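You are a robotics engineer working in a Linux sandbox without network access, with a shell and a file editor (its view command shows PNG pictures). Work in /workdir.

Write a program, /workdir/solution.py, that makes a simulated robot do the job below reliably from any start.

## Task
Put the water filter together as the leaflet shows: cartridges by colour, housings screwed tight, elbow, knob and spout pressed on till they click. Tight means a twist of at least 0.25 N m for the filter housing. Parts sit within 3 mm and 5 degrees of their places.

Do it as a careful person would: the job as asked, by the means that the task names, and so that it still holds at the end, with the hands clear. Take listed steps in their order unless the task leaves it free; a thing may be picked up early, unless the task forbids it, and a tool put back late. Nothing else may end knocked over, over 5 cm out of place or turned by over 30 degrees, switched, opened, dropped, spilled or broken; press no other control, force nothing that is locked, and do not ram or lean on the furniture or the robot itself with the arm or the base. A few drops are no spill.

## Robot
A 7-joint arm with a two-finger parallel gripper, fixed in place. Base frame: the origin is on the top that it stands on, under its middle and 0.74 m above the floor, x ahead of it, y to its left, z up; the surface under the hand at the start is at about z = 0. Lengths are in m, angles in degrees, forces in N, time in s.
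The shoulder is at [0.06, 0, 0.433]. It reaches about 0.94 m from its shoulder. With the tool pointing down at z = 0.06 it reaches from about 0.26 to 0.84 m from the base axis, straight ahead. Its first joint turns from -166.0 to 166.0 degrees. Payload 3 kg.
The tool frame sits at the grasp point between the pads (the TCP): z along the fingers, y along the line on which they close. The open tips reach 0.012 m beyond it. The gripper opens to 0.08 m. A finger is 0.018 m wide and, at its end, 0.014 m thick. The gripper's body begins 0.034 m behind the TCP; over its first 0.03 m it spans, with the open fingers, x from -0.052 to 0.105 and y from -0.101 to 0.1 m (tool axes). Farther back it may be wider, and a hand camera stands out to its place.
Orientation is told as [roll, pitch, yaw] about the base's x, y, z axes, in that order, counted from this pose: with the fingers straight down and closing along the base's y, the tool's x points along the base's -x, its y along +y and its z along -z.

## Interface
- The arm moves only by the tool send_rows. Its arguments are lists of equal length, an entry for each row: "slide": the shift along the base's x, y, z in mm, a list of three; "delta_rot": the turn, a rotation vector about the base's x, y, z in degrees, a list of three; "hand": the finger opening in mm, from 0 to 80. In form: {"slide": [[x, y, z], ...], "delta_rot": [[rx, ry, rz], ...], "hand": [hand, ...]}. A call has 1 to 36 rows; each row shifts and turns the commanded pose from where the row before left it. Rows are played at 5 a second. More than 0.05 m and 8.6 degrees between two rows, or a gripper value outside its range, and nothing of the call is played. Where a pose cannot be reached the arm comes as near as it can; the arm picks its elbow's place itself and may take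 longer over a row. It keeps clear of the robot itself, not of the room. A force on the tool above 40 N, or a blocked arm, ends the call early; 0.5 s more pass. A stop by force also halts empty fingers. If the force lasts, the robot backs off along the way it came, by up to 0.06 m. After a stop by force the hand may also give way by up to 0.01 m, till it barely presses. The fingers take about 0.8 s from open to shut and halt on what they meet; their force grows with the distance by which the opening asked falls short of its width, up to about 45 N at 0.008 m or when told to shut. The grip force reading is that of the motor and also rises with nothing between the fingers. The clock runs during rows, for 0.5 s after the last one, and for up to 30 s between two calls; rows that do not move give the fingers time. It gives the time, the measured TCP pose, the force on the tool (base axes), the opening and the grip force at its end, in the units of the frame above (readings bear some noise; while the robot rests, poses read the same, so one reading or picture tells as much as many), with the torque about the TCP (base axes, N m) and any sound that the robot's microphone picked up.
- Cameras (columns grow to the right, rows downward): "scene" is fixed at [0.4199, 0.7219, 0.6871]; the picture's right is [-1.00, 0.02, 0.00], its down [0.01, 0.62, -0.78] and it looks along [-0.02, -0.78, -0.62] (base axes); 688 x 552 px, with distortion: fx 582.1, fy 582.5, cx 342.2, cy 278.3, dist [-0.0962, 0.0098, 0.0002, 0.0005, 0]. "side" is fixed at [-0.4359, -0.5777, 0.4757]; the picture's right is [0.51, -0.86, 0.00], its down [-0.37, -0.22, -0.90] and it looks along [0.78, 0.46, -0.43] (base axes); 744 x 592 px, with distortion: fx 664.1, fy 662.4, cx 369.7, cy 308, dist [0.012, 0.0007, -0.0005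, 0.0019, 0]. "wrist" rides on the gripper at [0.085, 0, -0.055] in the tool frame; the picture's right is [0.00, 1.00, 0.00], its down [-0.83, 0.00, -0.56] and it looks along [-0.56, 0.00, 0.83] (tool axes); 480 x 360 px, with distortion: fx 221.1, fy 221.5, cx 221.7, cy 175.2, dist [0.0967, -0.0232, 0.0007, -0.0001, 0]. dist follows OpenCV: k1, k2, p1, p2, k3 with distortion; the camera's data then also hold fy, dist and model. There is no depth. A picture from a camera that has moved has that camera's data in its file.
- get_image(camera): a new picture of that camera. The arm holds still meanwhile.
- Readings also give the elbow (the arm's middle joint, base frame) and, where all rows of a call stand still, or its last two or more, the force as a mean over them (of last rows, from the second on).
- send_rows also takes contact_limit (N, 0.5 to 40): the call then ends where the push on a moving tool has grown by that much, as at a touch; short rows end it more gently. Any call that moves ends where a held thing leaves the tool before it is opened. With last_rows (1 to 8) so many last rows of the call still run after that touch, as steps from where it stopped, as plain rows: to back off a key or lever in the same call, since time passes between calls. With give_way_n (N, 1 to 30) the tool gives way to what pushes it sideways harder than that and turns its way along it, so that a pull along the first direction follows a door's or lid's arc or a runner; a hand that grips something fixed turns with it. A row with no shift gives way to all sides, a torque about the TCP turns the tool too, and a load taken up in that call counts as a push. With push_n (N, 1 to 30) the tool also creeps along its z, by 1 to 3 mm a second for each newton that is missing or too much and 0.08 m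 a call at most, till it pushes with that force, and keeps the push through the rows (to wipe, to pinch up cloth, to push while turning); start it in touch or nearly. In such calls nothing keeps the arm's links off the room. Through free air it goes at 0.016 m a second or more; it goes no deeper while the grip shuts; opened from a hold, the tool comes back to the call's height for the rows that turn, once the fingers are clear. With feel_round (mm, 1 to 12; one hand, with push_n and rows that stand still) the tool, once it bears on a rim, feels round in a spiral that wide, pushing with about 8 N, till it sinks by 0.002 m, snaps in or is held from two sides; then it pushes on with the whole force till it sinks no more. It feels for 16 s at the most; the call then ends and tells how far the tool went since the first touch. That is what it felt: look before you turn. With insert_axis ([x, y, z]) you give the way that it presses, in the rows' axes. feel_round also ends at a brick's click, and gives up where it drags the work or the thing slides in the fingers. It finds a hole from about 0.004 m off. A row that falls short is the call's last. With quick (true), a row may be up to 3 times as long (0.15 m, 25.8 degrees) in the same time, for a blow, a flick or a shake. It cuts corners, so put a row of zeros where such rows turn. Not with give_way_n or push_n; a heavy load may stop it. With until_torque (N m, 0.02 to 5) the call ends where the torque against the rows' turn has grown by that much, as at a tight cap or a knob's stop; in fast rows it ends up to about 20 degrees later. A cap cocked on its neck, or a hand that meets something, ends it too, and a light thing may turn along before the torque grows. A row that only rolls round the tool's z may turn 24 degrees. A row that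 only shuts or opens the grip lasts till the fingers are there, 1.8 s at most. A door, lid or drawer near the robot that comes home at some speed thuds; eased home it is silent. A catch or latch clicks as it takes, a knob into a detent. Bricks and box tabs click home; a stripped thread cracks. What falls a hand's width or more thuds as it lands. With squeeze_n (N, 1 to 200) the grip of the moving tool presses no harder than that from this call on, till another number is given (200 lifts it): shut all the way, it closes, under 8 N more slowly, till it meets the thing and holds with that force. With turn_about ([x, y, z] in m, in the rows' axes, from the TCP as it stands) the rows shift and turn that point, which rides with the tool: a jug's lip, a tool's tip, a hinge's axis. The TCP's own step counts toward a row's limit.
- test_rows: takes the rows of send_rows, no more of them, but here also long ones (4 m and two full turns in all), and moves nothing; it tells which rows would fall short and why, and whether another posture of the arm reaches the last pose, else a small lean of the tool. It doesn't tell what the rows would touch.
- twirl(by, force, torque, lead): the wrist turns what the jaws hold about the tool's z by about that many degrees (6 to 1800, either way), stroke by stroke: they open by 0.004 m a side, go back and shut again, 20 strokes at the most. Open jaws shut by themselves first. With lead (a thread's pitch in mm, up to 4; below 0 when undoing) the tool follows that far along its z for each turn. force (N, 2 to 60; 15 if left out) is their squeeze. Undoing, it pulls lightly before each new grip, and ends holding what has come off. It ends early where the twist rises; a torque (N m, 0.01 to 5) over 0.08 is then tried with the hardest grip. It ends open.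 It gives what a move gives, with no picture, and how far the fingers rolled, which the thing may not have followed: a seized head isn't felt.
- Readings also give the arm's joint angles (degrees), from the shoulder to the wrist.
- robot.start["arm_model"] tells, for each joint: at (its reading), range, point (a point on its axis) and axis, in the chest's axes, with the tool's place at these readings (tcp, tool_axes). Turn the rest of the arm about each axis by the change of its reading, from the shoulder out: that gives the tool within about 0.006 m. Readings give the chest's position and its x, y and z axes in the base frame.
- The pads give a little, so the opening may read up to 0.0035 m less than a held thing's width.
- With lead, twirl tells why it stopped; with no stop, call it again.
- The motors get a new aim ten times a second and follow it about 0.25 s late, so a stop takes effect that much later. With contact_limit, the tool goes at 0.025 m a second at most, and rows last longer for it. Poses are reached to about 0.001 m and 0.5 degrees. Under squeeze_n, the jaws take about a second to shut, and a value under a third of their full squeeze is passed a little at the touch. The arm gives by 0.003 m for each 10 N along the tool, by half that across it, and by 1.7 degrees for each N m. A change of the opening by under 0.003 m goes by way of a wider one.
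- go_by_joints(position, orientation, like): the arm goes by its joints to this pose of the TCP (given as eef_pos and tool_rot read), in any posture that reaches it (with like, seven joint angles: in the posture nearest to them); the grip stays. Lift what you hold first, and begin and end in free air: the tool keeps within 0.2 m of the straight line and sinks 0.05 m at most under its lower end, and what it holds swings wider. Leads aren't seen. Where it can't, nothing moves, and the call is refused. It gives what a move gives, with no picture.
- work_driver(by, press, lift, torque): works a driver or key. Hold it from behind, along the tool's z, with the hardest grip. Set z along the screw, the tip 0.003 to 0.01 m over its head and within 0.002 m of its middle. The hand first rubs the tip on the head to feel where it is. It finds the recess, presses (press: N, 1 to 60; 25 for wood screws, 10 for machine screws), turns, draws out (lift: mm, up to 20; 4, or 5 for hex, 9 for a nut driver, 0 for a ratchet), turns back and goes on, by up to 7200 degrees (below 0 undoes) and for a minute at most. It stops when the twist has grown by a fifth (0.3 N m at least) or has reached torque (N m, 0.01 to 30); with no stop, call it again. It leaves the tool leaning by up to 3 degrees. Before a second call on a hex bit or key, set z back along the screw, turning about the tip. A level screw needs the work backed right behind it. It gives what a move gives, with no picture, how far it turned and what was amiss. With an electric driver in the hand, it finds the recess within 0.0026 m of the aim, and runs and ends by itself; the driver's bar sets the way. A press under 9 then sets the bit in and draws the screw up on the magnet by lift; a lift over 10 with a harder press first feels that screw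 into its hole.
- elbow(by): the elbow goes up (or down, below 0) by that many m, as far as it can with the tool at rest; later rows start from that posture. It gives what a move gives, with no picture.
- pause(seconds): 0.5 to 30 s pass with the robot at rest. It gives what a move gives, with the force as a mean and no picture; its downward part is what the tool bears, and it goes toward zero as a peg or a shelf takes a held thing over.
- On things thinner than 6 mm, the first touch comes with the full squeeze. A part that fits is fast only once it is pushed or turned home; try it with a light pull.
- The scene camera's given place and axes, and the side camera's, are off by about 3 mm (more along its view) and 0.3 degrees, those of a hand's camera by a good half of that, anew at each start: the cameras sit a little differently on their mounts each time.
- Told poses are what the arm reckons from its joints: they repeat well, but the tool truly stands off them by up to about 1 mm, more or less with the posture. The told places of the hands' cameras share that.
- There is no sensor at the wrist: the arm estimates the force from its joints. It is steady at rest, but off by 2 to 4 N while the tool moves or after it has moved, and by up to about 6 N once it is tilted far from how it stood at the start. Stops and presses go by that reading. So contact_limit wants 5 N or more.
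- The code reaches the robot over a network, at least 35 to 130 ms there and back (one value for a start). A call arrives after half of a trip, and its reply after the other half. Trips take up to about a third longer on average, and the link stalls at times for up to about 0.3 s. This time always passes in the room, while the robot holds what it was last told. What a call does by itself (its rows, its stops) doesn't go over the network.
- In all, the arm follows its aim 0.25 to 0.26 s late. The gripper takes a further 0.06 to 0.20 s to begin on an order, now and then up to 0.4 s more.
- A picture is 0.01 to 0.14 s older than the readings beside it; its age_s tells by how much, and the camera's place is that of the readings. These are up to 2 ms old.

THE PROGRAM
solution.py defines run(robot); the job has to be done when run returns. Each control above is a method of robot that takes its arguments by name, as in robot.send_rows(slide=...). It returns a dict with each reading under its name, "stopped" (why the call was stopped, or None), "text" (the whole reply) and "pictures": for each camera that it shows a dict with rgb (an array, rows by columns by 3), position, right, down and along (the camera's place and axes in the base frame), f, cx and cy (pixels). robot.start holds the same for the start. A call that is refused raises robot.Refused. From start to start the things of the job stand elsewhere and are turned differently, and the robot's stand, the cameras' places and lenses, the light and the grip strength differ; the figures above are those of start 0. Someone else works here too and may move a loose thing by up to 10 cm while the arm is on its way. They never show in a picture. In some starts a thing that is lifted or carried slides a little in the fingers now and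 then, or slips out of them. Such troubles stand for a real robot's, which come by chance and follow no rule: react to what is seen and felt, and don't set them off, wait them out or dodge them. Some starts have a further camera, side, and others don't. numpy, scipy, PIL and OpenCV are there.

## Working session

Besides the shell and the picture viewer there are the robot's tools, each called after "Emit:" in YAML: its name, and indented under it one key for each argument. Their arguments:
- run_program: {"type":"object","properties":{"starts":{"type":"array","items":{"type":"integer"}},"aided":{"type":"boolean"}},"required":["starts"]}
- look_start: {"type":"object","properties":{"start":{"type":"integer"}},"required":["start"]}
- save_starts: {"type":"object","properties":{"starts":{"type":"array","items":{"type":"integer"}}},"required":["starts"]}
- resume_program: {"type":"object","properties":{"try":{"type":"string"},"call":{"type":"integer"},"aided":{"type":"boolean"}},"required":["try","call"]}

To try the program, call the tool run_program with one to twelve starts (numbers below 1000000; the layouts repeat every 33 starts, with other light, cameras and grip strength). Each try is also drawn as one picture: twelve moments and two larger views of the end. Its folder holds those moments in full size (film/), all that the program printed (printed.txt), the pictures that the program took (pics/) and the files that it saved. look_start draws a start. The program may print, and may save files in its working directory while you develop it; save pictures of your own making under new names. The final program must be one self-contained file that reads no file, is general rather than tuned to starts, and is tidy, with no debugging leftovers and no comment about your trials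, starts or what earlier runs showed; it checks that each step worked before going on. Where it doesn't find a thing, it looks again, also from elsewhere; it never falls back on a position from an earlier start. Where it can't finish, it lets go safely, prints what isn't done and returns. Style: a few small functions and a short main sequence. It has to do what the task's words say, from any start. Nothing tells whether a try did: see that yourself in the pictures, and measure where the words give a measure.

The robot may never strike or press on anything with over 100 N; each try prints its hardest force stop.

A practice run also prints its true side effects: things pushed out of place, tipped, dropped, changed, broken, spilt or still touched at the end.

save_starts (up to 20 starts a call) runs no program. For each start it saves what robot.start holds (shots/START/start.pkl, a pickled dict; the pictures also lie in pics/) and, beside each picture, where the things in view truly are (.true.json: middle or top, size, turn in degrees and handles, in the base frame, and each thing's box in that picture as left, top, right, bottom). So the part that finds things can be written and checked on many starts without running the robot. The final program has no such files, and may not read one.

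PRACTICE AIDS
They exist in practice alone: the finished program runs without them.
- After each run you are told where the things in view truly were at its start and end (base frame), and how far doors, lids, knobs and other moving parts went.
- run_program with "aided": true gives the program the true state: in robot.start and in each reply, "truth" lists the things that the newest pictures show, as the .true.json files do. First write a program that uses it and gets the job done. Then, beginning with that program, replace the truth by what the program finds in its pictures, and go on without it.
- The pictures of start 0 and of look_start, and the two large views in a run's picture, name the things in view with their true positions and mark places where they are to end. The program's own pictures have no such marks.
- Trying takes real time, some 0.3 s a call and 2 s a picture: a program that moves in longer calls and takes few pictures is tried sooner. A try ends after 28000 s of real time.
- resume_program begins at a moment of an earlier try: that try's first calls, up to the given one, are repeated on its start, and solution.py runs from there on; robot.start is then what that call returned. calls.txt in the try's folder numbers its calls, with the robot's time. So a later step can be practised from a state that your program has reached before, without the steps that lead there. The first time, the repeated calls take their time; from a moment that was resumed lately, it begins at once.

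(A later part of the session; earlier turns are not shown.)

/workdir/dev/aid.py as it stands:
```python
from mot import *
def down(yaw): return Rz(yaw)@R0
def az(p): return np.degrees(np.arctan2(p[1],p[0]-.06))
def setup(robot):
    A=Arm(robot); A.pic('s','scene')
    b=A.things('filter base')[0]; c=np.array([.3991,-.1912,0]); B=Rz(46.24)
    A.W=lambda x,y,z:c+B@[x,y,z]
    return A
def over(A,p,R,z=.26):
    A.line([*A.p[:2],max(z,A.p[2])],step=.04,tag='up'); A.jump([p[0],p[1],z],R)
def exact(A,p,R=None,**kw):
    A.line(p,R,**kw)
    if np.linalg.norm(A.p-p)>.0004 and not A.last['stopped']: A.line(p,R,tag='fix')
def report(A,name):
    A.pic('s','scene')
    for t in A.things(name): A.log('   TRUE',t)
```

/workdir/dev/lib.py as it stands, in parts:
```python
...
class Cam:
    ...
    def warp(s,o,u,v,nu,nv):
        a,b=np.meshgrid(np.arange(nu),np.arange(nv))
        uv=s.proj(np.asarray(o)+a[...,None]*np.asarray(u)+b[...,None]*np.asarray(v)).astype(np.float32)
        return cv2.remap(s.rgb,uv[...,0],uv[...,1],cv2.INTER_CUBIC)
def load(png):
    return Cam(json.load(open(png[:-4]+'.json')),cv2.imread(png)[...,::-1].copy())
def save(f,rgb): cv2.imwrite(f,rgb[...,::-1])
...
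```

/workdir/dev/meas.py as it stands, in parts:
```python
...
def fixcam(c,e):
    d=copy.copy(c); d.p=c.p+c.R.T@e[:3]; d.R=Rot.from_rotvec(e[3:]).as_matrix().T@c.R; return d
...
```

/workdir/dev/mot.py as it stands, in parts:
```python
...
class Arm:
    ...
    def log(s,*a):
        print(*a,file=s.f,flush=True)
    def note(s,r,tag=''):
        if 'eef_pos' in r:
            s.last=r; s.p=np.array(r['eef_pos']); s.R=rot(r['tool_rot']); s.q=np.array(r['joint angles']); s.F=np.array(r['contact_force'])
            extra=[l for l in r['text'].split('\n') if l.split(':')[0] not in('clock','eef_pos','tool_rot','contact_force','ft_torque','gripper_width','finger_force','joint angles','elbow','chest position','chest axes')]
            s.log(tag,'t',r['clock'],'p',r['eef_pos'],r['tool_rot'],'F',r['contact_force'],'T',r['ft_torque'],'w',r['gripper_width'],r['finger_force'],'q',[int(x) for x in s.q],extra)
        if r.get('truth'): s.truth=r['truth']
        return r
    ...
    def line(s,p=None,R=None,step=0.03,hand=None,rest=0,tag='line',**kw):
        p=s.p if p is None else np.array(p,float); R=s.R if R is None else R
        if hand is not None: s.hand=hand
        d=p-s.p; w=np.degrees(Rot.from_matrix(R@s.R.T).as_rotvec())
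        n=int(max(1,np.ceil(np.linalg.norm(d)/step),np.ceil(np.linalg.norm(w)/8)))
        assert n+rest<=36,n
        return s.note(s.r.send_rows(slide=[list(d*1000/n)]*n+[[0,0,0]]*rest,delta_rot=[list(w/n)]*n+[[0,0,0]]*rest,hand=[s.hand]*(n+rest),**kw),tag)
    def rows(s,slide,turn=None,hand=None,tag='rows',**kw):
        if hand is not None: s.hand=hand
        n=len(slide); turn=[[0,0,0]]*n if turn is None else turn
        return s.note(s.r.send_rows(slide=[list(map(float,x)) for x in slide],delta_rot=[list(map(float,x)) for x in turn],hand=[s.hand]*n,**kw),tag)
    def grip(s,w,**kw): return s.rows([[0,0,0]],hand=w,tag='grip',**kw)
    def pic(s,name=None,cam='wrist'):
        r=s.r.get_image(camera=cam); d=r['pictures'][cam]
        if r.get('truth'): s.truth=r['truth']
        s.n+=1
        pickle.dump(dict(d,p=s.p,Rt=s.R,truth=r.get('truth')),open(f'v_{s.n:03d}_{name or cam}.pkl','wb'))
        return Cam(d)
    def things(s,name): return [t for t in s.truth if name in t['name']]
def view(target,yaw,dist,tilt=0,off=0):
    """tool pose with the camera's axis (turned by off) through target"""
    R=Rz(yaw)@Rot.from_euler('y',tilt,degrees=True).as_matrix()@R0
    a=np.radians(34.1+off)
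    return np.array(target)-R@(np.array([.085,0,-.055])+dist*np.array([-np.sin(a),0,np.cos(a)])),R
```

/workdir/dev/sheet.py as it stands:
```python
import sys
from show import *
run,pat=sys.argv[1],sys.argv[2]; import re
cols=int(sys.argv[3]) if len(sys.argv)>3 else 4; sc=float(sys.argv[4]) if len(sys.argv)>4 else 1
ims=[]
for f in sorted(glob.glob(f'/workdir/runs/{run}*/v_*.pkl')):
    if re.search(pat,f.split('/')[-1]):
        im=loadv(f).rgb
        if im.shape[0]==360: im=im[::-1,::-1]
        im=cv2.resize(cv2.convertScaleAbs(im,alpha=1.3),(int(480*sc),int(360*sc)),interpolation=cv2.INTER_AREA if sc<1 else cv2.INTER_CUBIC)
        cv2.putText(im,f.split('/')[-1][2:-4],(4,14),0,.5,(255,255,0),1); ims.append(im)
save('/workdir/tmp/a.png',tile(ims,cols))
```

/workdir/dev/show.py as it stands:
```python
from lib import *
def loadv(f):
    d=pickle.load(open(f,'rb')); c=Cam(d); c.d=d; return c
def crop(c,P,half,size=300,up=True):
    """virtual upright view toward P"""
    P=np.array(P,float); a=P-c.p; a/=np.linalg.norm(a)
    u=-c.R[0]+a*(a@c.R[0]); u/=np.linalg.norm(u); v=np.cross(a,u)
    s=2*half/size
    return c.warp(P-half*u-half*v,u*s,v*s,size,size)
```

View /workdir/tmp/a.png

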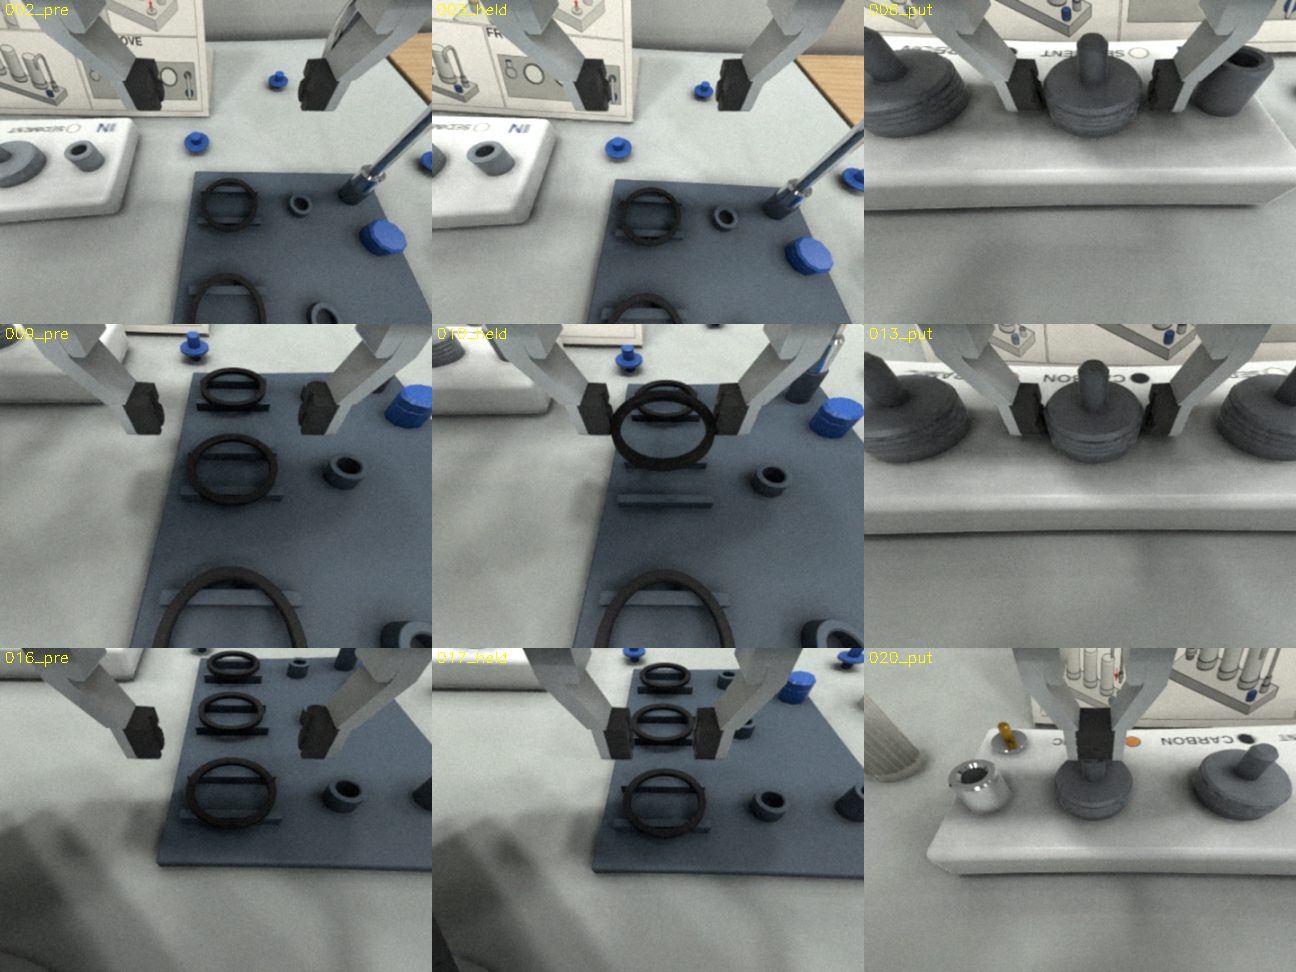

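```bash
cd /workdir; python3 - <<'E'
s=open('dev/mot.py').read()
s=s.replace("""            s.log(tag,'t',r['clock'],'p',r['eef_pos'],r['tool_rot'],'F',r['contact_force'],'T',r['ft_torque'],'w',r['gripper_width'],r['finger_force'],'q',[int(x) for x in s.q],extra)""",
"""            extra=[l.replace('the commanded pose is now the measured one','').replace('the force on the tool','F')[:230] for l in extra if not l.startswith(('joints allow','stops so far','mean force'))]
            J=lambda v,k=1,f='%.1f':' '.join(f%(x*k) for x in v)
            s.log(tag,r['clock'],'p',J(r['eef_pos'],1000),'r',J(r['tool_rot']),'F',J(r['contact_force']),'Tz',r['ft_torque'][2],'w',J([r['gripper_width']],1000),r['finger_force'],*extra)""")
open('dev/mot.py','w').write(s)
s=open('dev/aid.py').read()
s=s.replace("A.log('   TRUE',t)","A.log('   TRUE',t['name'][-8:],t['centre'],t['yaw'],t['tilt'],t['foot_top_z'],t['size'])")
open('dev/aid.py','w').write(s)
E
grep -E "^(rows|line|up|jump|fix)" runs/005_start1/log.txt | sed -n '14,24p' | cut -c1-150;  grep -A3 -E "t 2[5-9]" runs/005_start1/log.txt | grep TRUE | cut -c1-200; grep -E "^put" runs/005_start1/log.txt | tail -1 | cut -c250-; grep -E "left the tool" runs/005_start1/log.txt | cut -c250-; grep TRUE runs/005_start1/log.txt | tail -3
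```

```text
jump t 21.8 p [0.0966, -0.2885, 0.2595] [0.2, -0.2, -48.0] F [1.6, -1.7, 1.2] T [0.13, 0.03, -0.07] w 0.0701 0.1 q [-109, -30, 36, 173, 31, 35, -55] [
line t 25.5 p [0.0971, -0.2898, 0.0604] [0.0, 0.0, -48.0] F [0.4, 0.0, 1.8] T [-0.01, -0.2, 0.0] w 0.0701 0.0 q [-158, -83, 123, 157, 118, 72, -91] ["
fix t 26.2 p [0.0975, -0.2892, 0.0595] [-0.2, 0.4, -47.9] F [0.3, 0.5, 2.0] T [-0.09, -0.17, -0.06] w 0.0701 0.1 q [-158, -83, 123, 157, 118, 71, -90]
line t 27.2 p [0.0969, -0.289, 0.0248] [0.0, 0.0, -48.0] F [-0.7, -2.1, 1.4] T [0.1, -0.15, 0.16] w 0.0701 0.2 q [-160, -85, 128, 154, 124, 70, -91] [
rows t 28.7 p [0.0968, -0.289, 0.0251] [0.0, 0.0, -48.0] F [-0.4, -1.8, 1.5] T [0.08, -0.1, 0.19] w 0.0524 1.5 q [-160, -85, 128, 154, 124, 70, -91] [
line t 29.7 p [0.0974, -0.2879, 0.0696] [0.0, -0.1, -47.9] F [0.1, -0.9, -1.2] T [0.04, -0.17, 0.02] w 0.052 0.2 q [-157, -82, 121, 159, 117, 72, -90]
up t 31.1 p [0.0973, -0.2883, 0.2005] [-0.1, -0.1, -47.9] F [0.3, 0.5, -0.9] T [-0.13, -0.14, -0.08] w 0.052 0.0 q [-147, -81, 94, 167, 92, 80, -87] [
jump t 35.2 p [0.3894, -0.1815, 0.2003] [0.1, -0.1, -44.0] F [-0.4, -0.5, -0.8] T [0.06, -0.01, 0.02] w 0.052 0.1 q [-36, 1, 7, 160, 0, 17, 15] ['stop
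line t 36.7 p [0.3887, -0.1819, 0.0795] [0.0, 0.1, -44.1] F [1.0, 0.0, -1.4] T [-0.2, -0.08, 0.13] w 0.052 0.0 q [-30, 27, 0, 154, -7, -2, 21] ["joint
fix t 37.5 p [0.3888, -0.1809, 0.0795] [0.0, 0.1, -44.1] F [1.1, -1.0, -1.6] T [-0.11, -0.09, 0.12] w 0.052 0.1 q [-30, 27, 0, 154, -7, -2, 21] ["join
rows t 40.8 p [0.389, -0.1817, 0.0467] [0.0, 0.1, -43.6] F [-1.0, 0.4, 1.1] T [-0.11, -0.12, 0.01] w 0.066 0.0 q [-29, 35, -1, 151, -7, -6, 20] ['mean
   TRUE {'name': 'housing seal', 'centre': [0.037, -0.222, 0.018], 'size': [0.057, 0.057, 0.004], 'yaw': -138.0, 'tilt': 0, 'foot_top_z': [0.016, 0.021]}
   TRUE {'name': 'housing seal', 'centre': [0.098, -0.288, 0.057], 'size': [0.057, 0.057, 0.004], 'yaw': -139.0, 'tilt': 0, 'foot_top_z': [0.055, 0.06]}
   TRUE {'name': 'housing seal', 'centre': [0.156, -0.357, 0.018], 'size': [0.057, 0.057, 0.004], 'yaw': -138.0, 'tilt': 0, 'foot_top_z': [0.016, 0.021]}
opped in row 2: the force on the tool passed its limit at 40 N (the readings are from after the stop); the commanded pose is now the measured one']
 'stopped in row 2: the held thing left the tool; the commanded pose is now the measured one']
   TRUE {'name': 'cartridge stopper', 'centre': [0.329, -0.243, 0.146], 'size': [0.032, 0.032, 0.024], 'yaw': 15.0, 'tilt': 0, 'foot_top_z': [0.134, 0.158]}
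   TRUE {'name': 'cartridge stopper', 'centre': [0.389, -0.181, 0.146], 'size': [0.032, 0.032, 0.024], 'yaw': 29.0, 'tilt': 0, 'foot_top_z': [0.134, 0.158]}
   TRUE {'name': 'cartridge stopper', 'centre': [0.448, -0.119, 0.146], 'size': [0.032, 0.032, 0.024], 'yaw': -92.0, 'tilt': 0, 'foot_top_z': [0.134, 0.158]}
```

```bash
cd /workdir; cat > solution.py <<'E'
import sys; sys.path.insert(0,'/workdir/dev')
from aid import *
def run(robot):
    A=setup(robot); W=A.W
    for d in ([[0,0,-40]]*3+[[40,50,-40]]*2,[[0,0,-20]]*1+[[-12,45,0]]*13,[[0,0,-10]]*2+[[10,38,-25]]*8):
        r=robot.test_rows(slide=d,delta_rot=[[0,0,0]]*len(d),hand=[80]*len(d)); A.log({k:v for k,v in r.items()})
    sp=np.array(A.things('spout')[0]['centre'])
    for y,t in ((-138,-35),(-48,-20)):
        p,R=view(sp+[0,0,.02],y,.24,t); A.log(p); over(A,p,R,.3); A.line(p,R); A.pic('spout')
    A.hand=0
    for t in (W(0.02,-.04,.034),W(0,.1,0),W(0.015,.014,.048)):
        R=down(-44); over(A,t,R,.2); exact(A,t+[0,0,.018],R); A.line(t+[0,0,.006],R,step=.0005,contact_limit=5,tag='touch')
    seals=[np.array(t['centre']) for t in A.things('seal')]
    for k,s in enumerate(seals[::-1]):
        R=down(-138 if k<2 else -48); y=R[:,1]
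        A.hand=16; g=s+.026*y*(1 if k<2 else 1)
        if k==0: g=s-.026*y*np.sign(y@(s-seals[1]))
        over(A,g,R,.3); exact(A,[g[0],g[1],.06],R); A.pic('pre')
        exact(A,[g[0],g[1],(.029,.029,.026)[k]],R)
        A.grip(0,squeeze_n=(10,20,10)[k])
        A.line([g[0],g[1],.07],R); A.pic('held'); report(A,'seal')
        off=R.T@(s-g)*[1,1,0]
        A.line([g[0],g[1],.25],R)
        R=down(-44); t=W(.086*(k-1),.014,0)-R@off
        over(A,t,R,.25); exact(A,t+[0,0,.09],R); A.pic('above'); report(A,'seal')
        A.line(t+[0,0,.059],R,step=.003,contact_limit=5,tag='put'); A.pic('put')
        A.rows([[0,0,0]]*3,hand=10,squeeze_n=200); A.line(t+[0,0,.1],R); A.pic('after'); report(A,'seal')
    for k,n in enumerate(('white','black','orange')):
        s=A.things(n)[0]['centre']; R=down(az(s)); A.hand=75
        over(A,s,R); exact(A,[s[0],s[1],.08],R); A.grip(0,squeeze_n=25)
        t=W(.086*(k-1),.014,0); R=down(-44)
        over(A,t,R); exact(A,t+[0,0,.150],R)
        A.line(t+[0,0,.118],R,step=.003,contact_limit=8,tag='put')
        A.rows([[0,0,0]]*3,hand=60); A.line(t+[0,0,.18],R)
    for k,s in enumerate([t['centre'] for t in A.things('stopper')]):
        R=down(az(s)); A.hand=50
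        over(A,s,R); exact(A,[s[0],s[1],.028],R); A.grip(0,squeeze_n=20)
        t=W(.086*(k-1),.014,0); R=down(-44)
        over(A,t,R); exact(A,t+[0,0,.178],R)
        A.line(t+[0,0,.155],R,step=.002,contact_limit=8,tag='put')
        A.rows([[0,0,0]]*3,hand=50); A.line(t+[0,0,.20],R)
    report(A,'')
E
```

```text
(no output)
```

Emit:
run_program:
  starts: [1]
  aided: true

```text
start 1: the program crashed; ended at 44 s after 24 calls; force stops 1, the hardest at 40 N; side effects: filter base is still touched; picture: runs/006_start1/film.png
truly, at the start (base frame, m): filter base middle [0.4, -0.191, 0.032], turned 46.0 degrees; housing seal middle [0.037, -0.222, 0.018], turned -138.0 degrees; white sediment cartridge middle [0.608, -0.033, 0.048], turned 156.0 degrees; cartridge stopper middle [0.247, -0.393, 0.012], turned -5.0 degrees; housing seal middle [0.097, -0.289, 0.018], turned -138.0 degrees; black carbon cartridge middle [0.633, 0.058, 0.048], turned -162.0 degrees; cartridge stopper middle [0.246, -0.573, 0.012], turned 1.0 degrees; housing seal middle [0.156, -0.357, 0.018], turned -138.0 degrees; orange ceramic cartridge middle [0.376, 0.097, 0.048], turned -55.0 degrees; cartridge stopper middle [0.017, -0.558, 0.012], turned -143.0 degrees; inlet screen middle [0.27, -0.12, 0.014], turned -92.0 degrees; filter housing middle [0.429, 0.255, 0.065], turned -166.0 degrees; filter housing middle [0.528, 0.112, 0.065], turned -107.0 degrees; filter housing middle [0.711, 0.015, 0.065], turned 128.0 degrees; inlet elbow middle [-0.044, -0.472, 0.018], turned 50.0 degrees; swan neck spout middle [0.099, -0.428, 0.102], turned 131.0 degrees
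truly, at the end (base frame, m): filter base middle [0.4, -0.191, 0.032], turned 46.0 degrees; housing seal middle [0.037, -0.222, 0.018], turned -138.0 degrees; white sediment cartridge middle [0.608, -0.033, 0.048], turned 156.0 degrees; cartridge stopper middle [0.247, -0.393, 0.012], turned -5.0 degrees; housing seal middle [0.097, -0.289, 0.018], turned -138.0 degrees; black carbon cartridge middle [0.633, 0.058, 0.048], turned -162.0 degrees; cartridge stopper middle [0.246, -0.573, 0.012], turned 1.0 degrees; housing seal middle [0.156, -0.357, 0.018], turned -138.0 degrees; orange ceramic cartridge middle [0.376, 0.097, 0.048], turned -55.0 degrees; cartridge stopper middle [0.017, -0.558, 0.012], turned -143.0 degrees; inlet screen middle [0.27, -0.12, 0.014], turned -92.0 degrees; filter housing middle [0.429, 0.255, 0.065], turned -166.0 degrees; filter housing middle [0.528, 0.112, 0.065], turned -107.0 degrees; filter housing middle [0.711, 0.015, 0.065], turned 128.0 degrees; inlet elbow middle [-0.044, -0.472, 0.018], turned 50.0 degrees; swan neck spout middle [0.099, -0.428, 0.102], turned 131.0 degrees
Traceback (most recent call last):
  File "solution.py", line 12, in run
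    R=down(-44); over(A,t,R,.2); exact(A,t+[0,0,.018],R); A.line(t+[0,0,.006],R,step=.0005,contact_limit=5,tag='touch')
                                                          ~~~~~~^^^^^^^^^^^^^^^^^^^^^^^^^^^^^^^^^^^^^^^^^^^^^^^^^^^^^^^
  File "/workdir/dev/mot.py", line 24, in line
    assert n+rest<=36,n
           ^^^^^^^^^^
AssertionError: 46
```

```bash
cd /workdir; cat runs/006_start1/log.txt | cut -c1-520; cd dev; python3 sheet.py 006 spout 2 1.4
```

```text
 0.0 p 6.3 -427.7 340.0 r 0.0 0.0 0.0 F 0.0 0.0 0.0 Tz 0.0 w 80.0 0.1
{'stopped': None, 'text': 'every row is in reach', 'every row is in reach': '', 'truth': [{'name': 'filter base', 'centre': [0.4, -0.191, 0.032], 'size': [0.35, 0.116, 0.064], 'yaw': 46.0, 'tilt': 0, 'foot_top_z': [0.0, 0.064]}, {'name': 'housing seal', 'centre': [0.037, -0.222, 0.018], 'size': [0.057, 0.057, 0.004], 'yaw': -138.0, 'tilt': 0, 'foot_top_z': [0.016, 0.021]}, {'name': 'white sediment cartridge', 'centre': [0.608, -0.033, 0.048], 'size': [0.04, 0.04, 0.096], 'yaw': 156.0, 'tilt': 0, 'foot_top_z': [0.0,
{'stopped': None, 'text': 'would fall short: row 6, 7, 8, 9, 10, 11, 12, 13, 14 (row 6: joint 1, 4 at its end (1 is at the shoulder); short by 0.02 m and 0.0 degrees; no clear posture reaches the last pose from here)', 'would fall short': 'row 6, 7, 8, 9, 10, 11, 12, 13, 14 (row 6: joint 1, 4 at its end (1 is at the shoulder); short by 0.02 m and 0.0 degrees; no clear posture reaches the last pose from here)', 'truth': [{'name': 'filter base', 'centre': [0.4, -0.191, 0.032], 'size': [0.35, 0.116, 0.064], 'yaw': 46.
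{'stopped': None, 'text': 'would fall short: row 7, 8, 9, 10 (row 7: joint 4 at its end (1 is at the shoulder); short by 0.024 m and 0.0 degrees; no clear posture reaches the last pose from here)', 'would fall short': 'row 7, 8, 9, 10 (row 7: joint 4 at its end (1 is at the shoulder); short by 0.024 m and 0.0 degrees; no clear posture reaches the last pose from here)', 'truth': [{'name': 'filter base', 'centre': [0.4, -0.191, 0.032], 'size': [0.35, 0.116, 0.064], 'yaw': 46.0, 'tilt': 0, 'foot_top_z': [0.0, 0.064]},
[ 0.19043241 -0.34567389  0.21131775]
up 0.9 p 6.4 -427.7 340.0 r 0.0 0.0 0.0 F 0.0 0.1 0.1 Tz 0.03 w 80.0 0.1
jump 6.7 p 190.4 -345.8 300.5 r -0.1 -35.0 -137.7 F -0.6 0.8 0.3 Tz -0.1 w 80.0 0.2
line 8.2 p 190.2 -345.7 210.6 r 0.2 -35.1 -138.3 F -0.1 2.5 1.7 Tz -0.13 w 80.0 0.0
[ 0.03494746 -0.35686245  0.24011798]
up 9.3 p 190.3 -345.2 300.2 r 0.2 -34.9 -138.2 F 0.1 1.1 -0.9 Tz -0.44 w 80.0 0.0
jump 14.2 p 35.3 -356.7 300.6 r 0.2 -20.1 -48.2 F -0.7 -1.6 0.1 Tz 0.02 w 80.0 0.0
line 15.4 p 34.3 -357.2 239.5 r -0.1 -19.7 -48.1 F 0.4 -0.3 -0.4 Tz -0.01 w 80.0 0.0
up 16.7 p 35.0 -357.2 239.3 r -0.1 -19.7 -47.7 F 0.0 0.1 -0.1 Tz -0.01 w 0.0 21.4
jump 20.1 p 441.9 -203.8 200.0 r -0.1 -0.3 -44.0 F -1.5 -0.4 0.5 Tz 0.08 w 0.0 20.8
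line 21.7 p 441.7 -204.4 51.8 r 0.3 0.4 -44.0 F 1.0 -1.6 2.0 Tz -0.08 w 0.0 20.8
touch 26.2 p 441.5 -204.6 44.3 r -0.1 0.1 -44.0 F 0.3 -0.7 2.0 Tz -0.09 w 0.0 21.2 stopped in row 20: F changed by as much as was asked; the commanded pose now lies on the row's line, as far along as the tool got
up 27.6 p 441.3 -204.6 200.1 r -0.1 0.0 -44.0 F 0.6 -1.1 -1.4 Tz -0.06 w 0.0 21.0
jump 29.6 p 326.4 -121.7 199.8 r 0.1 -0.2 -43.9 F 0.8 -0.8 -0.6 Tz 0.01 w 0.0 20.8
line 33.1 p 327.9 -121.9 17.5 r -0.2 0.4 -43.9 F -0.7 -0.1 0.4 Tz 0.02 w 0.0 21.5
fix 33.9 p 326.1 -121.9 18.4 r 0.0 -0.1 -44.0 F -0.6 0.1 0.3 Tz -0.04 w 0.0 21.2
touch 37.3 p 326.8 -121.9 12.3 r 0.0 0.0 -43.9 F -0.2 -0.3 -0.3 Tz 0.21 w 0.0 21.4 stopped in row 14: F changed by as much as was asked; the commanded pose now lies on the row's line, as far along as the tool got
up 38.9 p 325.9 -122.4 199.4 r 0.0 -0.1 -43.9 F 0.9 -0.1 0.0 Tz -0.03 w 0.0 20.8
jump 42.1 p 399.4 -170.5 199.8 r 0.1 -0.1 -43.9 F -0.2 0.9 1.2 Tz 0.01 w 0.0 20.8
line 43.8 p 399.9 -170.4 76.5 r 0.0 0.0 -43.9 F -0.6 -0.2 0.0 Tz -0.09 w 0.0 21.0 stopped in row 5: F passed its limit at 40 N (the readings are from after the stop); 
```

View /workdir/tmp/a.png

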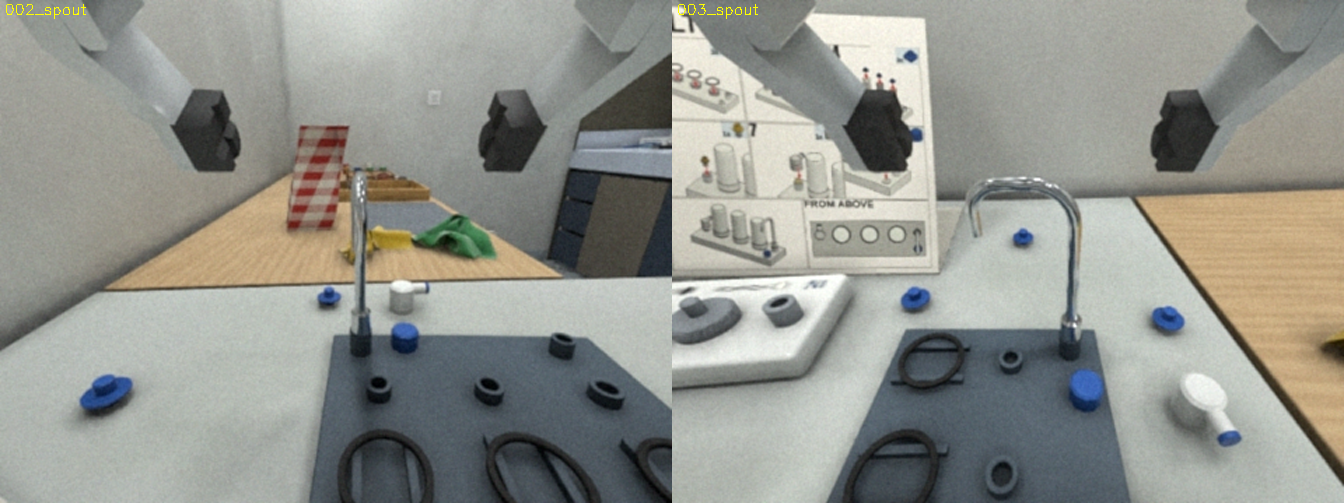

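```bash
cd /workdir/dev; cat > m3.py <<'E'
from meas import *
e,X=pickle.load(open('m1.pkl','rb'))
c=fixcam(loadv('/workdir/runs/006_start1/v_003_spout.pkl'),e)
B=Rz(131.5);o=np.array([.099,-.428,0]); u=B@[0,1,0]
im=c.warp(o+.06*u+[0,0,.2],-u*.00025,[0,0,-.00025],480,800)
for k in range(0,480,40): im[::5,k]=(255,255,0)
for k in range(0,800,40): im[k,::5]=(255,255,0)
a=cv2.imread('/workdir/runs/003_start0/pics/005_wrist.png')[::-1,::-1,::-1].copy()
src=np.float32([[1637-960,377],[1886-960,373],[1882-960,443],[1633-960,448]])/2
H=cv2.getPerspectiveTransform(src,np.float32([[50,100],[50+1050,100],[50+1050,100+348],[50,100+348]]))
b=cv2.warpPerspective(a,H,(1200,520),flags=cv2.INTER_CUBIC)
save('/workdir/tmp/a.png',np.hstack([im,np.vstack([b,np.zeros((280,1200,3),np.uint8)])]))
E
python3 m3.py; cd ..; python3 - <<'E'
s=open('solution.py').read()
a=s.index("    for d in ([[0,0,-40]]"); b=s.index("    seals=")
open('solution.py','w').write(s[:a]+s[b:])
E
```

```text
(no output)
```

View /workdir/tmp/a.png

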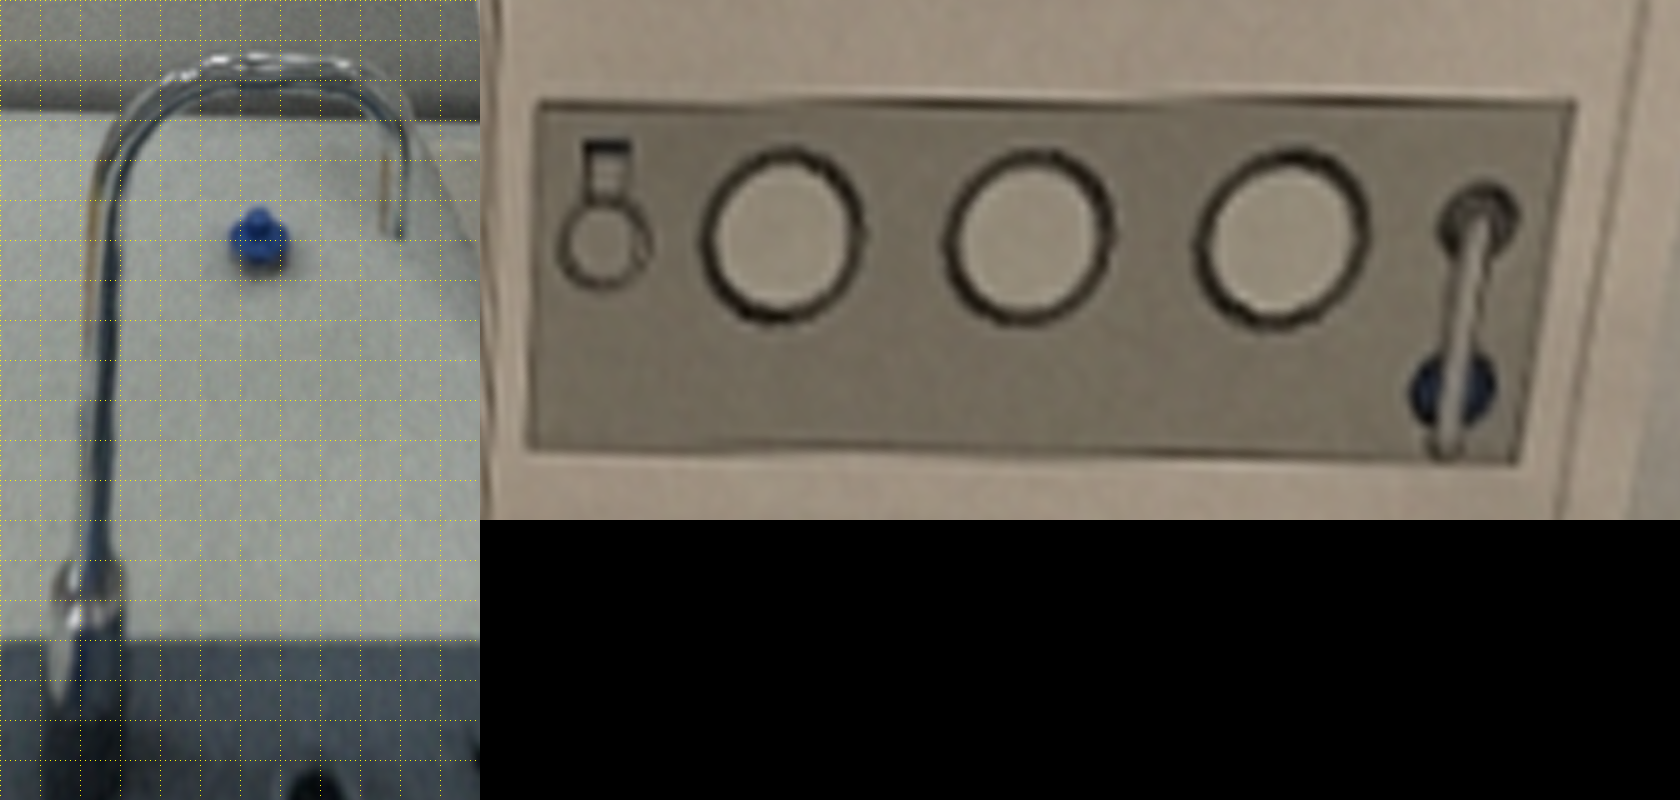

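Emit:
run_program:
  starts: [1]
  aided: true

```text
start 1: the program crashed; ended at 52 s after 51 calls; force stops 1, the hardest at 40 N; side effects: none; picture: runs/007_start1/film.png
truly, at the start (base frame, m): filter base middle [0.4, -0.191, 0.032], turned 46.0 degrees; housing seal middle [0.037, -0.222, 0.018], turned -138.0 degrees; white sediment cartridge middle [0.608, -0.033, 0.048], turned 156.0 degrees; cartridge stopper middle [0.247, -0.393, 0.012], turned -5.0 degrees; housing seal middle [0.097, -0.289, 0.018], turned -138.0 degrees; black carbon cartridge middle [0.633, 0.058, 0.048], turned -162.0 degrees; cartridge stopper middle [0.246, -0.573, 0.012], turned 1.0 degrees; housing seal middle [0.156, -0.357, 0.018], turned -138.0 degrees; orange ceramic cartridge middle [0.376, 0.097, 0.048], turned -55.0 degrees; cartridge stopper middle [0.017, -0.558, 0.012], turned -143.0 degrees; inlet screen middle [0.27, -0.12, 0.014], turned -92.0 degrees; filter housing middle [0.429, 0.255, 0.065], turned -166.0 degrees; filter housing middle [0.528, 0.112, 0.065], turned -107.0 degrees; filter housing middle [0.711, 0.015, 0.065], turned 128.0 degrees; inlet elbow middle [-0.044, -0.472, 0.018], turned 50.0 degrees; swan neck spout middle [0.099, -0.428, 0.102], turned 131.0 degrees
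truly, at the end (base frame, m): filter base middle [0.399, -0.191, 0.032], turned 46.0 degrees; housing seal middle [0.037, -0.222, 0.018], turned -138.0 degrees; white sediment cartridge middle [0.608, -0.033, 0.048], turned 156.0 degrees; cartridge stopper middle [0.247, -0.393, 0.012], turned -5.0 degrees; housing seal middle [0.39, -0.182, 0.034], turned -44.0 degrees; black carbon cartridge middle [0.633, 0.058, 0.048], turned -162.0 degrees; cartridge stopper middle [0.246, -0.573, 0.012], turned 1.0 degrees; housing seal middle [0.329, -0.244, 0.043], turned -43.0 degrees; orange ceramic cartridge middle [0.376, 0.097, 0.048], turned -55.0 degrees; cartridge stopper middle [0.017, -0.558, 0.012], turned -143.0 degrees; inlet screen middle [0.27, -0.12, 0.014], turned -92.0 degrees; filter housing middle [0.429, 0.255, 0.065], turned -166.0 degrees; filter housing middle [0.528, 0.112, 0.065], turned -107.0 degrees; filter housing middle [0.711, 0.015, 0.065], turned 128.0 degrees; inlet elbow middle [-0.044, -0.472, 0.018], turned 50.0 degrees; swan neck spout middle [0.099, -0.428, 0.102], turned 131.0 degrees
Traceback (most recent call last):
  File "solution.py", line 10, in run
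    over(A,g,R,.3); exact(A,[g[0],g[1],.06],R); A.pic('pre')
    ~~~~^^^^^^^^^^
  File "/workdir/dev/aid.py", line 10, in over
    A.line([*A.p[:2],max(z,A.p[2])],step=.04,tag='up'); A.jump([p[0],p[1],z],R)
                                                        ~~~~~~^^^^^^^^^^^^^^^^^
  File "/workdir/dev/mot.py", line 18, in jump
    return s.note(s.r.go_by_joints(position=[float(x) for x in p],orientation=[float(x) for x in rpy(R)],like=[float(x) for x in q]),'jump')
                  ~~~~~~~~~~~~~~~~^^^^^^^^^^^^^^^^^^^^^^^^^^^^^^^^^^^^^^^^^^^^^^^^^^^^^^^^^^^^^^^^^^^^^^^^^^^^^^^^^^^^^^^^^^^^^^^^^^
Refused: it found no way there; nothing moved
```

```bash
cd /workdir; cat runs/007_start1/log.txt | grep -v -E "^(up|jump|fix)" | grep -v "0.037, -0.222" | cut -c1-220; cd dev; python3 sheet.py 007 'held|put|after' 3 1
```

```text
 0.0 p 6.3 -427.7 340.0 r 0.0 0.0 0.0 F 0.0 0.0 0.0 Tz 0.0 w 80.0 0.1
line 8.0 p 138.8 -338.3 60.2 r -0.1 0.1 -138.3 F 1.0 1.8 1.6 Tz -0.11 w 15.6 0.0
line 9.7 p 138.1 -337.8 29.0 r 0.0 -0.3 -138.3 F 0.6 -0.1 -0.2 Tz -0.05 w 15.6 0.0
grip 11.8 p 138.6 -337.9 28.5 r 0.1 0.2 -137.9 F 0.1 0.1 -0.4 Tz -0.01 w 5.7 9.5
line 12.7 p 138.5 -337.2 69.9 r 0.1 0.2 -137.9 F 1.0 -0.7 -1.3 Tz -0.11 w 5.7 9.1
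   TRUE ing seal [0.097, -0.289, 0.018] -138.0 0 [0.016, 0.021] [0.057, 0.057, 0.004]
   TRUE ing seal [0.156, -0.356, 0.061] -139.0 3 [0.057, 0.065] [0.057, 0.057, 0.004]
line 14.9 p 138.8 -337.8 250.8 r -0.2 -0.1 -137.9 F 0.1 1.6 -2.1 Tz 0.01 w 5.7 9.1
line 19.6 p 311.6 -262.9 89.5 r 0.1 -0.1 -43.9 F -0.2 -0.7 0.5 Tz 0.04 w 5.7 9.3
   TRUE ing seal [0.097, -0.289, 0.018] -138.0 0 [0.016, 0.021] [0.057, 0.057, 0.004]
   TRUE ing seal [0.329, -0.244, 0.081] -44.0 3 [0.077, 0.084] [0.057, 0.057, 0.004]
put 23.2 p 311.1 -261.9 60.4 r 0.1 -0.1 -43.9 F -1.8 -0.5 2.8 Tz 0.05 w 5.7 8.8
rows 24.6 p 310.9 -262.0 60.4 r 0.1 0.0 -43.9 F -2.8 -1.4 4.1 Tz -0.09 w 9.2 0.0
line 25.6 p 311.8 -261.7 99.5 r -0.1 0.2 -43.9 F -0.1 -0.2 0.2 Tz -0.15 w 9.5 0.1
   TRUE ing seal [0.097, -0.289, 0.018] -138.0 0 [0.016, 0.021] [0.057, 0.057, 0.004]
   TRUE ing seal [0.33, -0.244, 0.043] -43.0 18 [0.03, 0.056] [0.057, 0.057, 0.004]
line 31.9 p 113.9 -308.1 59.7 r 0.1 0.2 -138.1 F 0.2 -0.4 1.2 Tz 0.08 w 16.3 0.0
line 33.6 p 114.0 -308.9 28.9 r 0.1 0.2 -137.4 F -1.0 -0.1 1.0 Tz -0.08 w 16.3 0.0
grip 36.2 p 114.1 -308.0 29.1 r 0.3 -0.2 -138.4 F -1.3 0.2 0.2 Tz -0.06 w 5.6 16.8
line 37.1 p 114.0 -307.7 69.7 r -0.3 0.3 -137.9 F 0.6 -1.5 0.1 Tz 0.14 w 5.6 17.3
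   TRUE ing seal [0.097, -0.289, 0.061] -138.0 4 [0.056, 0.065] [0.057, 0.057, 0.004]
   TRUE ing seal [0.33, -0.244, 0.043] -43.0 18 [0.03, 0.056] [0.057, 0.057, 0.004]
line 39.2 p 114.8 -308.8 251.0 r 0.0 0.0 -137.9 F -1.1 0.6 0.0 Tz 0.0 w 5.6 16.6
line 44.2 p 406.1 -163.1 90.1 r 0.0 -0.1 -44.0 F 0.0 -0.6 0.6 Tz -0.06 w 5.6 16.5
   TRUE ing seal [0.39, -0.181, 0.081] -44.0 4 [0.077, 0.085] [0.057, 0.057, 0.004]
   TRUE ing seal [0.33, -0.244, 0.043] -43.0 18 [0.03, 0.056] [0.057, 0.057, 0.004]
put 47.9 p 407.2 -162.2 60.2 r 0.0 0.0 -44.0 F 0.4 0.1 -0.2 Tz 0.08 w 5.6 16.9 stopped in row 11: F passed its limit at 40 N (the readings are from after the stop); 
rows 49.3 p 407.2 -162.2 60.2 r 0.0 0.0 -44.0 F 1.3 0.1 -0.2 Tz 0.08 w 10.5 0.0
line 50.2 p 407.1 -163.0 100.5 r 0.0 -0.1 -44.0 F 0.5 -0.9 -0.6 Tz -0.03 w 10.5 0.0
   TRUE ing seal [0.39, -0.182, 0.034] -44.0 0 [0.032, 0.037] [0.057, 0.057, 0.004]
   TRUE ing seal [0.329, -0.244, 0.043] -43.0 18 [0.03, 0.056] [0.057, 0.057, 0.004]
```

View /workdir/tmp/a.png

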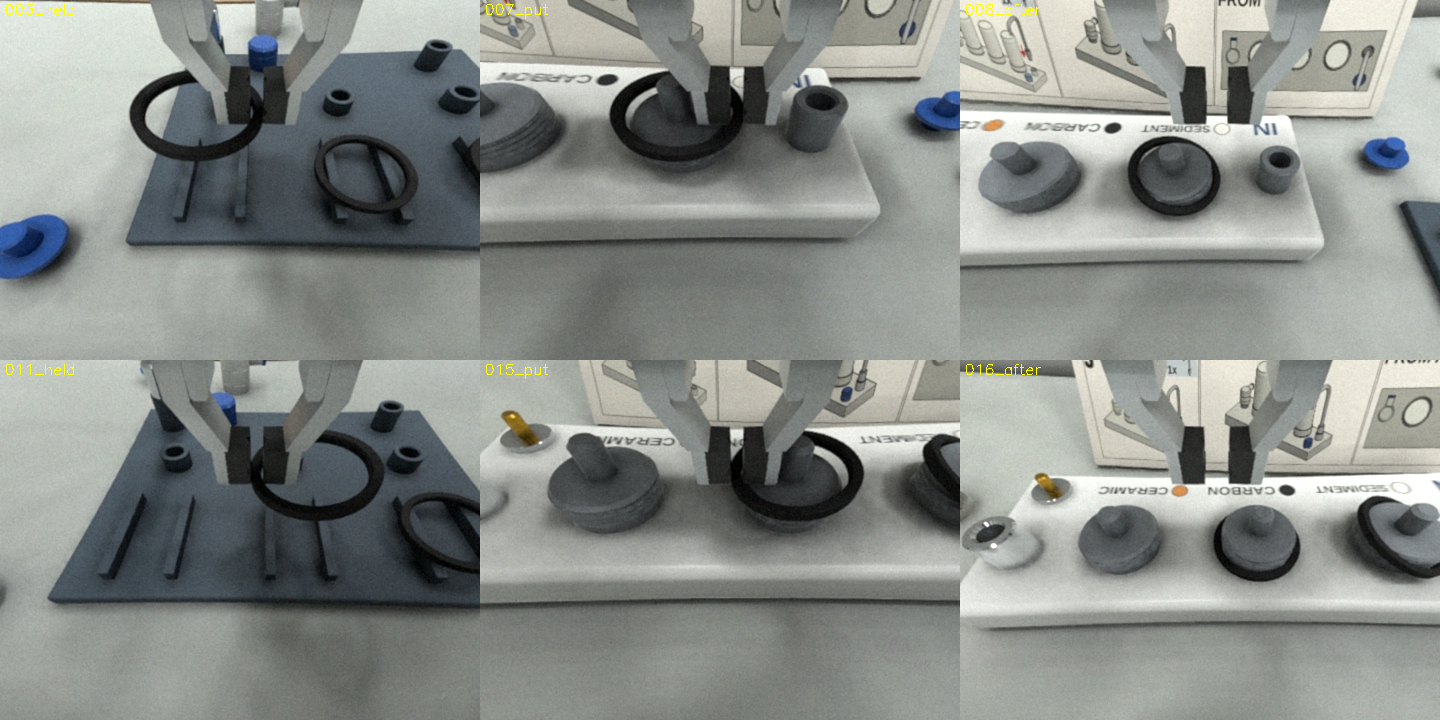

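```bash
cd /workdir; tail -3 runs/007_start1/calls.txt; cat > solution.py <<'E'
import sys; sys.path.insert(0,'/workdir/dev')
from aid import *
def run(robot):
    A=setup(robot); W=A.W
    t=W(-.086,.014,0); R=down(-44); A.hand=48
    over(A,t,R,.2); exact(A,t+[0,0,.07],R)
    for z in (.062,.059,.056,.053,.050):
        A.line(t+[0,0,z],R,step=.001,contact_limit=15,tag='press',rest=2)
    A.line(t+[0,0,.1],R); A.pic('after'); report(A,'seal')
    for k,n in enumerate(('white','black','orange')):
        s=A.things(n)[0]['centre']; R=down(az(s)); A.hand=75
        over(A,s,R); exact(A,[s[0],s[1],.08],R); A.grip(0,squeeze_n=25)
        t=W(.086*(k-1),.014,0); R=down(-44)
        over(A,t,R); exact(A,t+[0,0,.150],R)
        A.line(t+[0,0,.129],R,step=.003,contact_limit=8,tag='put')
        A.rows([[0,0,0]]*3,hand=60); A.line(t+[0,0,.18],R)
    for k,s in enumerate([t['centre'] for t in A.things('stopper')]):
        R=down(az(s)); A.hand=50
        over(A,s,R); exact(A,[s[0],s[1],.028],R); A.grip(0,squeeze_n=20)
        t=W(.086*(k-1),.014,0); R=down(-44)
        over(A,t,R); exact(A,t+[0,0,.178],R)
        A.line(t+[0,0,.163],R,step=.002,contact_limit=8,tag='put')
        A.rows([[0,0,0]]*3,hand=50); A.line(t+[0,0,.20],R)
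    report(A,'')
    s=A.things('filter housing')[1]['centre']; R=down(az(s)); A.hand=80
    over(A,s,R,.3); exact(A,[s[0],s[1],.18],R); A.pic('pre'); exact(A,[s[0],s[1],.105],R); A.grip(0,squeeze_n=30)
    t=W(0,.014,0); R=down(-44)
    over(A,t,R,.32); exact(A,t+[0,0,.275],R); A.pic('above')
    exact(A,t+[0,0,.25],R,step=.005,contact_limit=8); exact(A,t+[0,0,.165],R,step=.005,contact_limit=8)
    A.line(t+[0,0,.135],R,step=.001,contact_limit=6,tag='put'); A.pic('put'); report(A,'filter housing')
E
```

```text
48 50.2 s get_image
49 50.3 s get_image
50 51.8 s send_rows
```

Emit:
resume_program:
  try: "007_start1"
  call: 50
  aided: true

```text
start 1: the program ran to its end; ended at 206 s after 104 calls; force stops 1, the hardest at 40 N; side effects: filter housing1 is still touched; picture: runs/008_start1/film.png
truly, at the start (base frame, m): filter base middle [0.4, -0.191, 0.032], turned 46.0 degrees; housing seal middle [0.037, -0.222, 0.018], turned -138.0 degrees; white sediment cartridge middle [0.608, -0.033, 0.048], turned 156.0 degrees; cartridge stopper middle [0.247, -0.393, 0.012], turned -5.0 degrees; housing seal middle [0.097, -0.289, 0.018], turned -138.0 degrees; black carbon cartridge middle [0.633, 0.058, 0.048], turned -162.0 degrees; cartridge stopper middle [0.246, -0.573, 0.012], turned 1.0 degrees; housing seal middle [0.156, -0.357, 0.018], turned -138.0 degrees; orange ceramic cartridge middle [0.376, 0.097, 0.048], turned -55.0 degrees; cartridge stopper middle [0.017, -0.558, 0.012], turned -143.0 degrees; inlet screen middle [0.27, -0.12, 0.014], turned -92.0 degrees; filter housing middle [0.429, 0.255, 0.065], turned -166.0 degrees; filter housing middle [0.528, 0.112, 0.065], turned -107.0 degrees; filter housing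 middle [0.711, 0.015, 0.065], turned 128.0 degrees; inlet elbow middle [-0.044, -0.472, 0.018], turned 50.0 degrees; swan neck spout middle [0.099, -0.428, 0.102], turned 131.0 degrees
truly, at the end (base frame, m): filter base middle [0.399, -0.191, 0.032], turned 46.0 degrees; housing seal middle [0.037, -0.222, 0.018], turned -138.0 degrees; white sediment cartridge middle [0.329, -0.244, 0.096], turned 116.0 degrees; cartridge stopper middle [0.329, -0.244, 0.146], turned 15.0 degrees; housing seal middle [0.39, -0.182, 0.034], turned -44.0 degrees; black carbon cartridge middle [0.389, -0.181, 0.096], turned 148.0 degrees; cartridge stopper middle [0.389, -0.181, 0.146], turned 29.0 degrees; housing seal middle [0.33, -0.243, 0.034], turned -40.0 degrees; orange ceramic cartridge middle [0.449, -0.119, 0.096], turned -117.0 degrees; cartridge stopper middle [0.449, -0.12, 0.146], turned -93.0 degrees; inlet screen middle [0.27, -0.12, 0.014], turned -92.0 degrees; filter housing middle [0.429, 0.255, 0.065], turned -166.0 degrees; filter housing middle [0.389, -0.182, 0.109], turned -165.0 degrees; filter housing middle [0.711, 0.015, 0.065], turned 128.0 degrees; inlet elbow middle [-0.044, -0.472, 0.018], turned 50.0 degrees; swan neck spout middle [0.099, -0.428, 0.102], turned 131.0 degrees
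```

```bash
cd /workdir; grep -E "^(press)" runs/008_start1/log.txt | cut -c1-200; tail -14 runs/008_start1/log.txt | cut -c1-200; tail -2 runs/008_start1/calls.txt; cd dev; python3 sheet.py 008 'pre|above|put' 3 1.2
```

```text
press 59.1 p 329.4 -242.5 62.4 r 0.0 -0.1 -44.0 F -0.6 -0.3 -0.1 Tz -0.13 w 48.4 0.1
press 60.8 p 329.1 -243.9 59.2 r 0.0 -0.1 -44.0 F -1.2 -0.2 0.1 Tz 0.01 w 48.4 0.0
press 62.5 p 329.7 -244.0 55.5 r -0.2 0.4 -44.0 F -0.2 -0.7 0.2 Tz 0.02 w 48.4 0.0
press 64.1 p 329.1 -243.3 53.5 r 0.0 -0.1 -44.0 F -0.4 -0.6 0.2 Tz -0.02 w 48.4 0.2
press 65.8 p 329.9 -243.8 49.8 r 0.0 -0.1 -44.0 F -0.3 -0.5 0.5 Tz 0.03 w 48.4 0.1
line 188.6 p 528.1 112.0 104.8 r 0.5 0.2 13.5 F -0.3 -0.1 0.1 Tz -0.04 w 80.0 0.0
grip 190.3 p 528.0 112.0 104.8 r 0.5 0.2 13.5 F -0.2 -0.2 0.1 Tz -0.03 w 51.4 27.4
up 192.0 p 527.3 111.4 320.1 r 0.5 0.2 13.5 F 0.6 -1.0 -2.0 Tz 0.05 w 51.4 26.6
jump 193.5 p 388.5 -182.0 320.0 r -0.1 -0.2 -43.8 F 1.3 -1.0 -0.6 Tz 0.05 w 51.4 27.0
line 194.4 p 389.4 -181.0 275.4 r 0.0 0.2 -43.9 F -0.1 -0.9 0.0 Tz -0.1 w 51.4 26.8
fix 195.2 p 388.9 -181.5 274.6 r 0.0 0.2 -44.4 F -0.2 -0.2 -0.1 Tz -0.08 w 51.4 27.2
line 196.8 p 389.3 -181.7 249.8 r 0.2 -0.2 -43.9 F -0.4 -1.2 0.0 Tz 0.07 w 51.4 26.8
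fix 197.5 p 389.0 -181.6 249.9 r 0.2 -0.2 -43.9 F -0.6 -0.8 -0.1 Tz 0.05 w 51.4 26.8
line 201.4 p 388.5 -181.4 165.4 r 0.0 0.2 -43.9 F 1.3 -0.1 -0.5 Tz 0.02 w 51.4 26.9
fix 202.2 p 388.8 -182.0 165.0 r -0.4 0.1 -44.3 F 1.7 0.1 -0.9 Tz -0.01 w 51.4 27.2
put 206.2 p 389.1 -181.6 148.9 r -0.2 0.0 -44.3 F 0.8 -0.6 -0.5 Tz 0.05 w 51.4 26.5 stopped in row 17: F changed by as much as was asked; the commanded pose now lies on the row's line, as far along as
   TRUE  housing [0.429, 0.255, 0.065] -166.0 0 [0.0, 0.129] [0.058, 0.058, 0.129]
   TRUE  housing [0.389, -0.182, 0.109] -165.0 0 [0.044, 0.173] [0.058, 0.058, 0.129]
   TRUE  housing [0.711, 0.015, 0.065] 128.0 0 [0.0, 0.129] [0.058, 0.058, 0.129]
153 206.2 s get_image
154 206.2 s get_image
```

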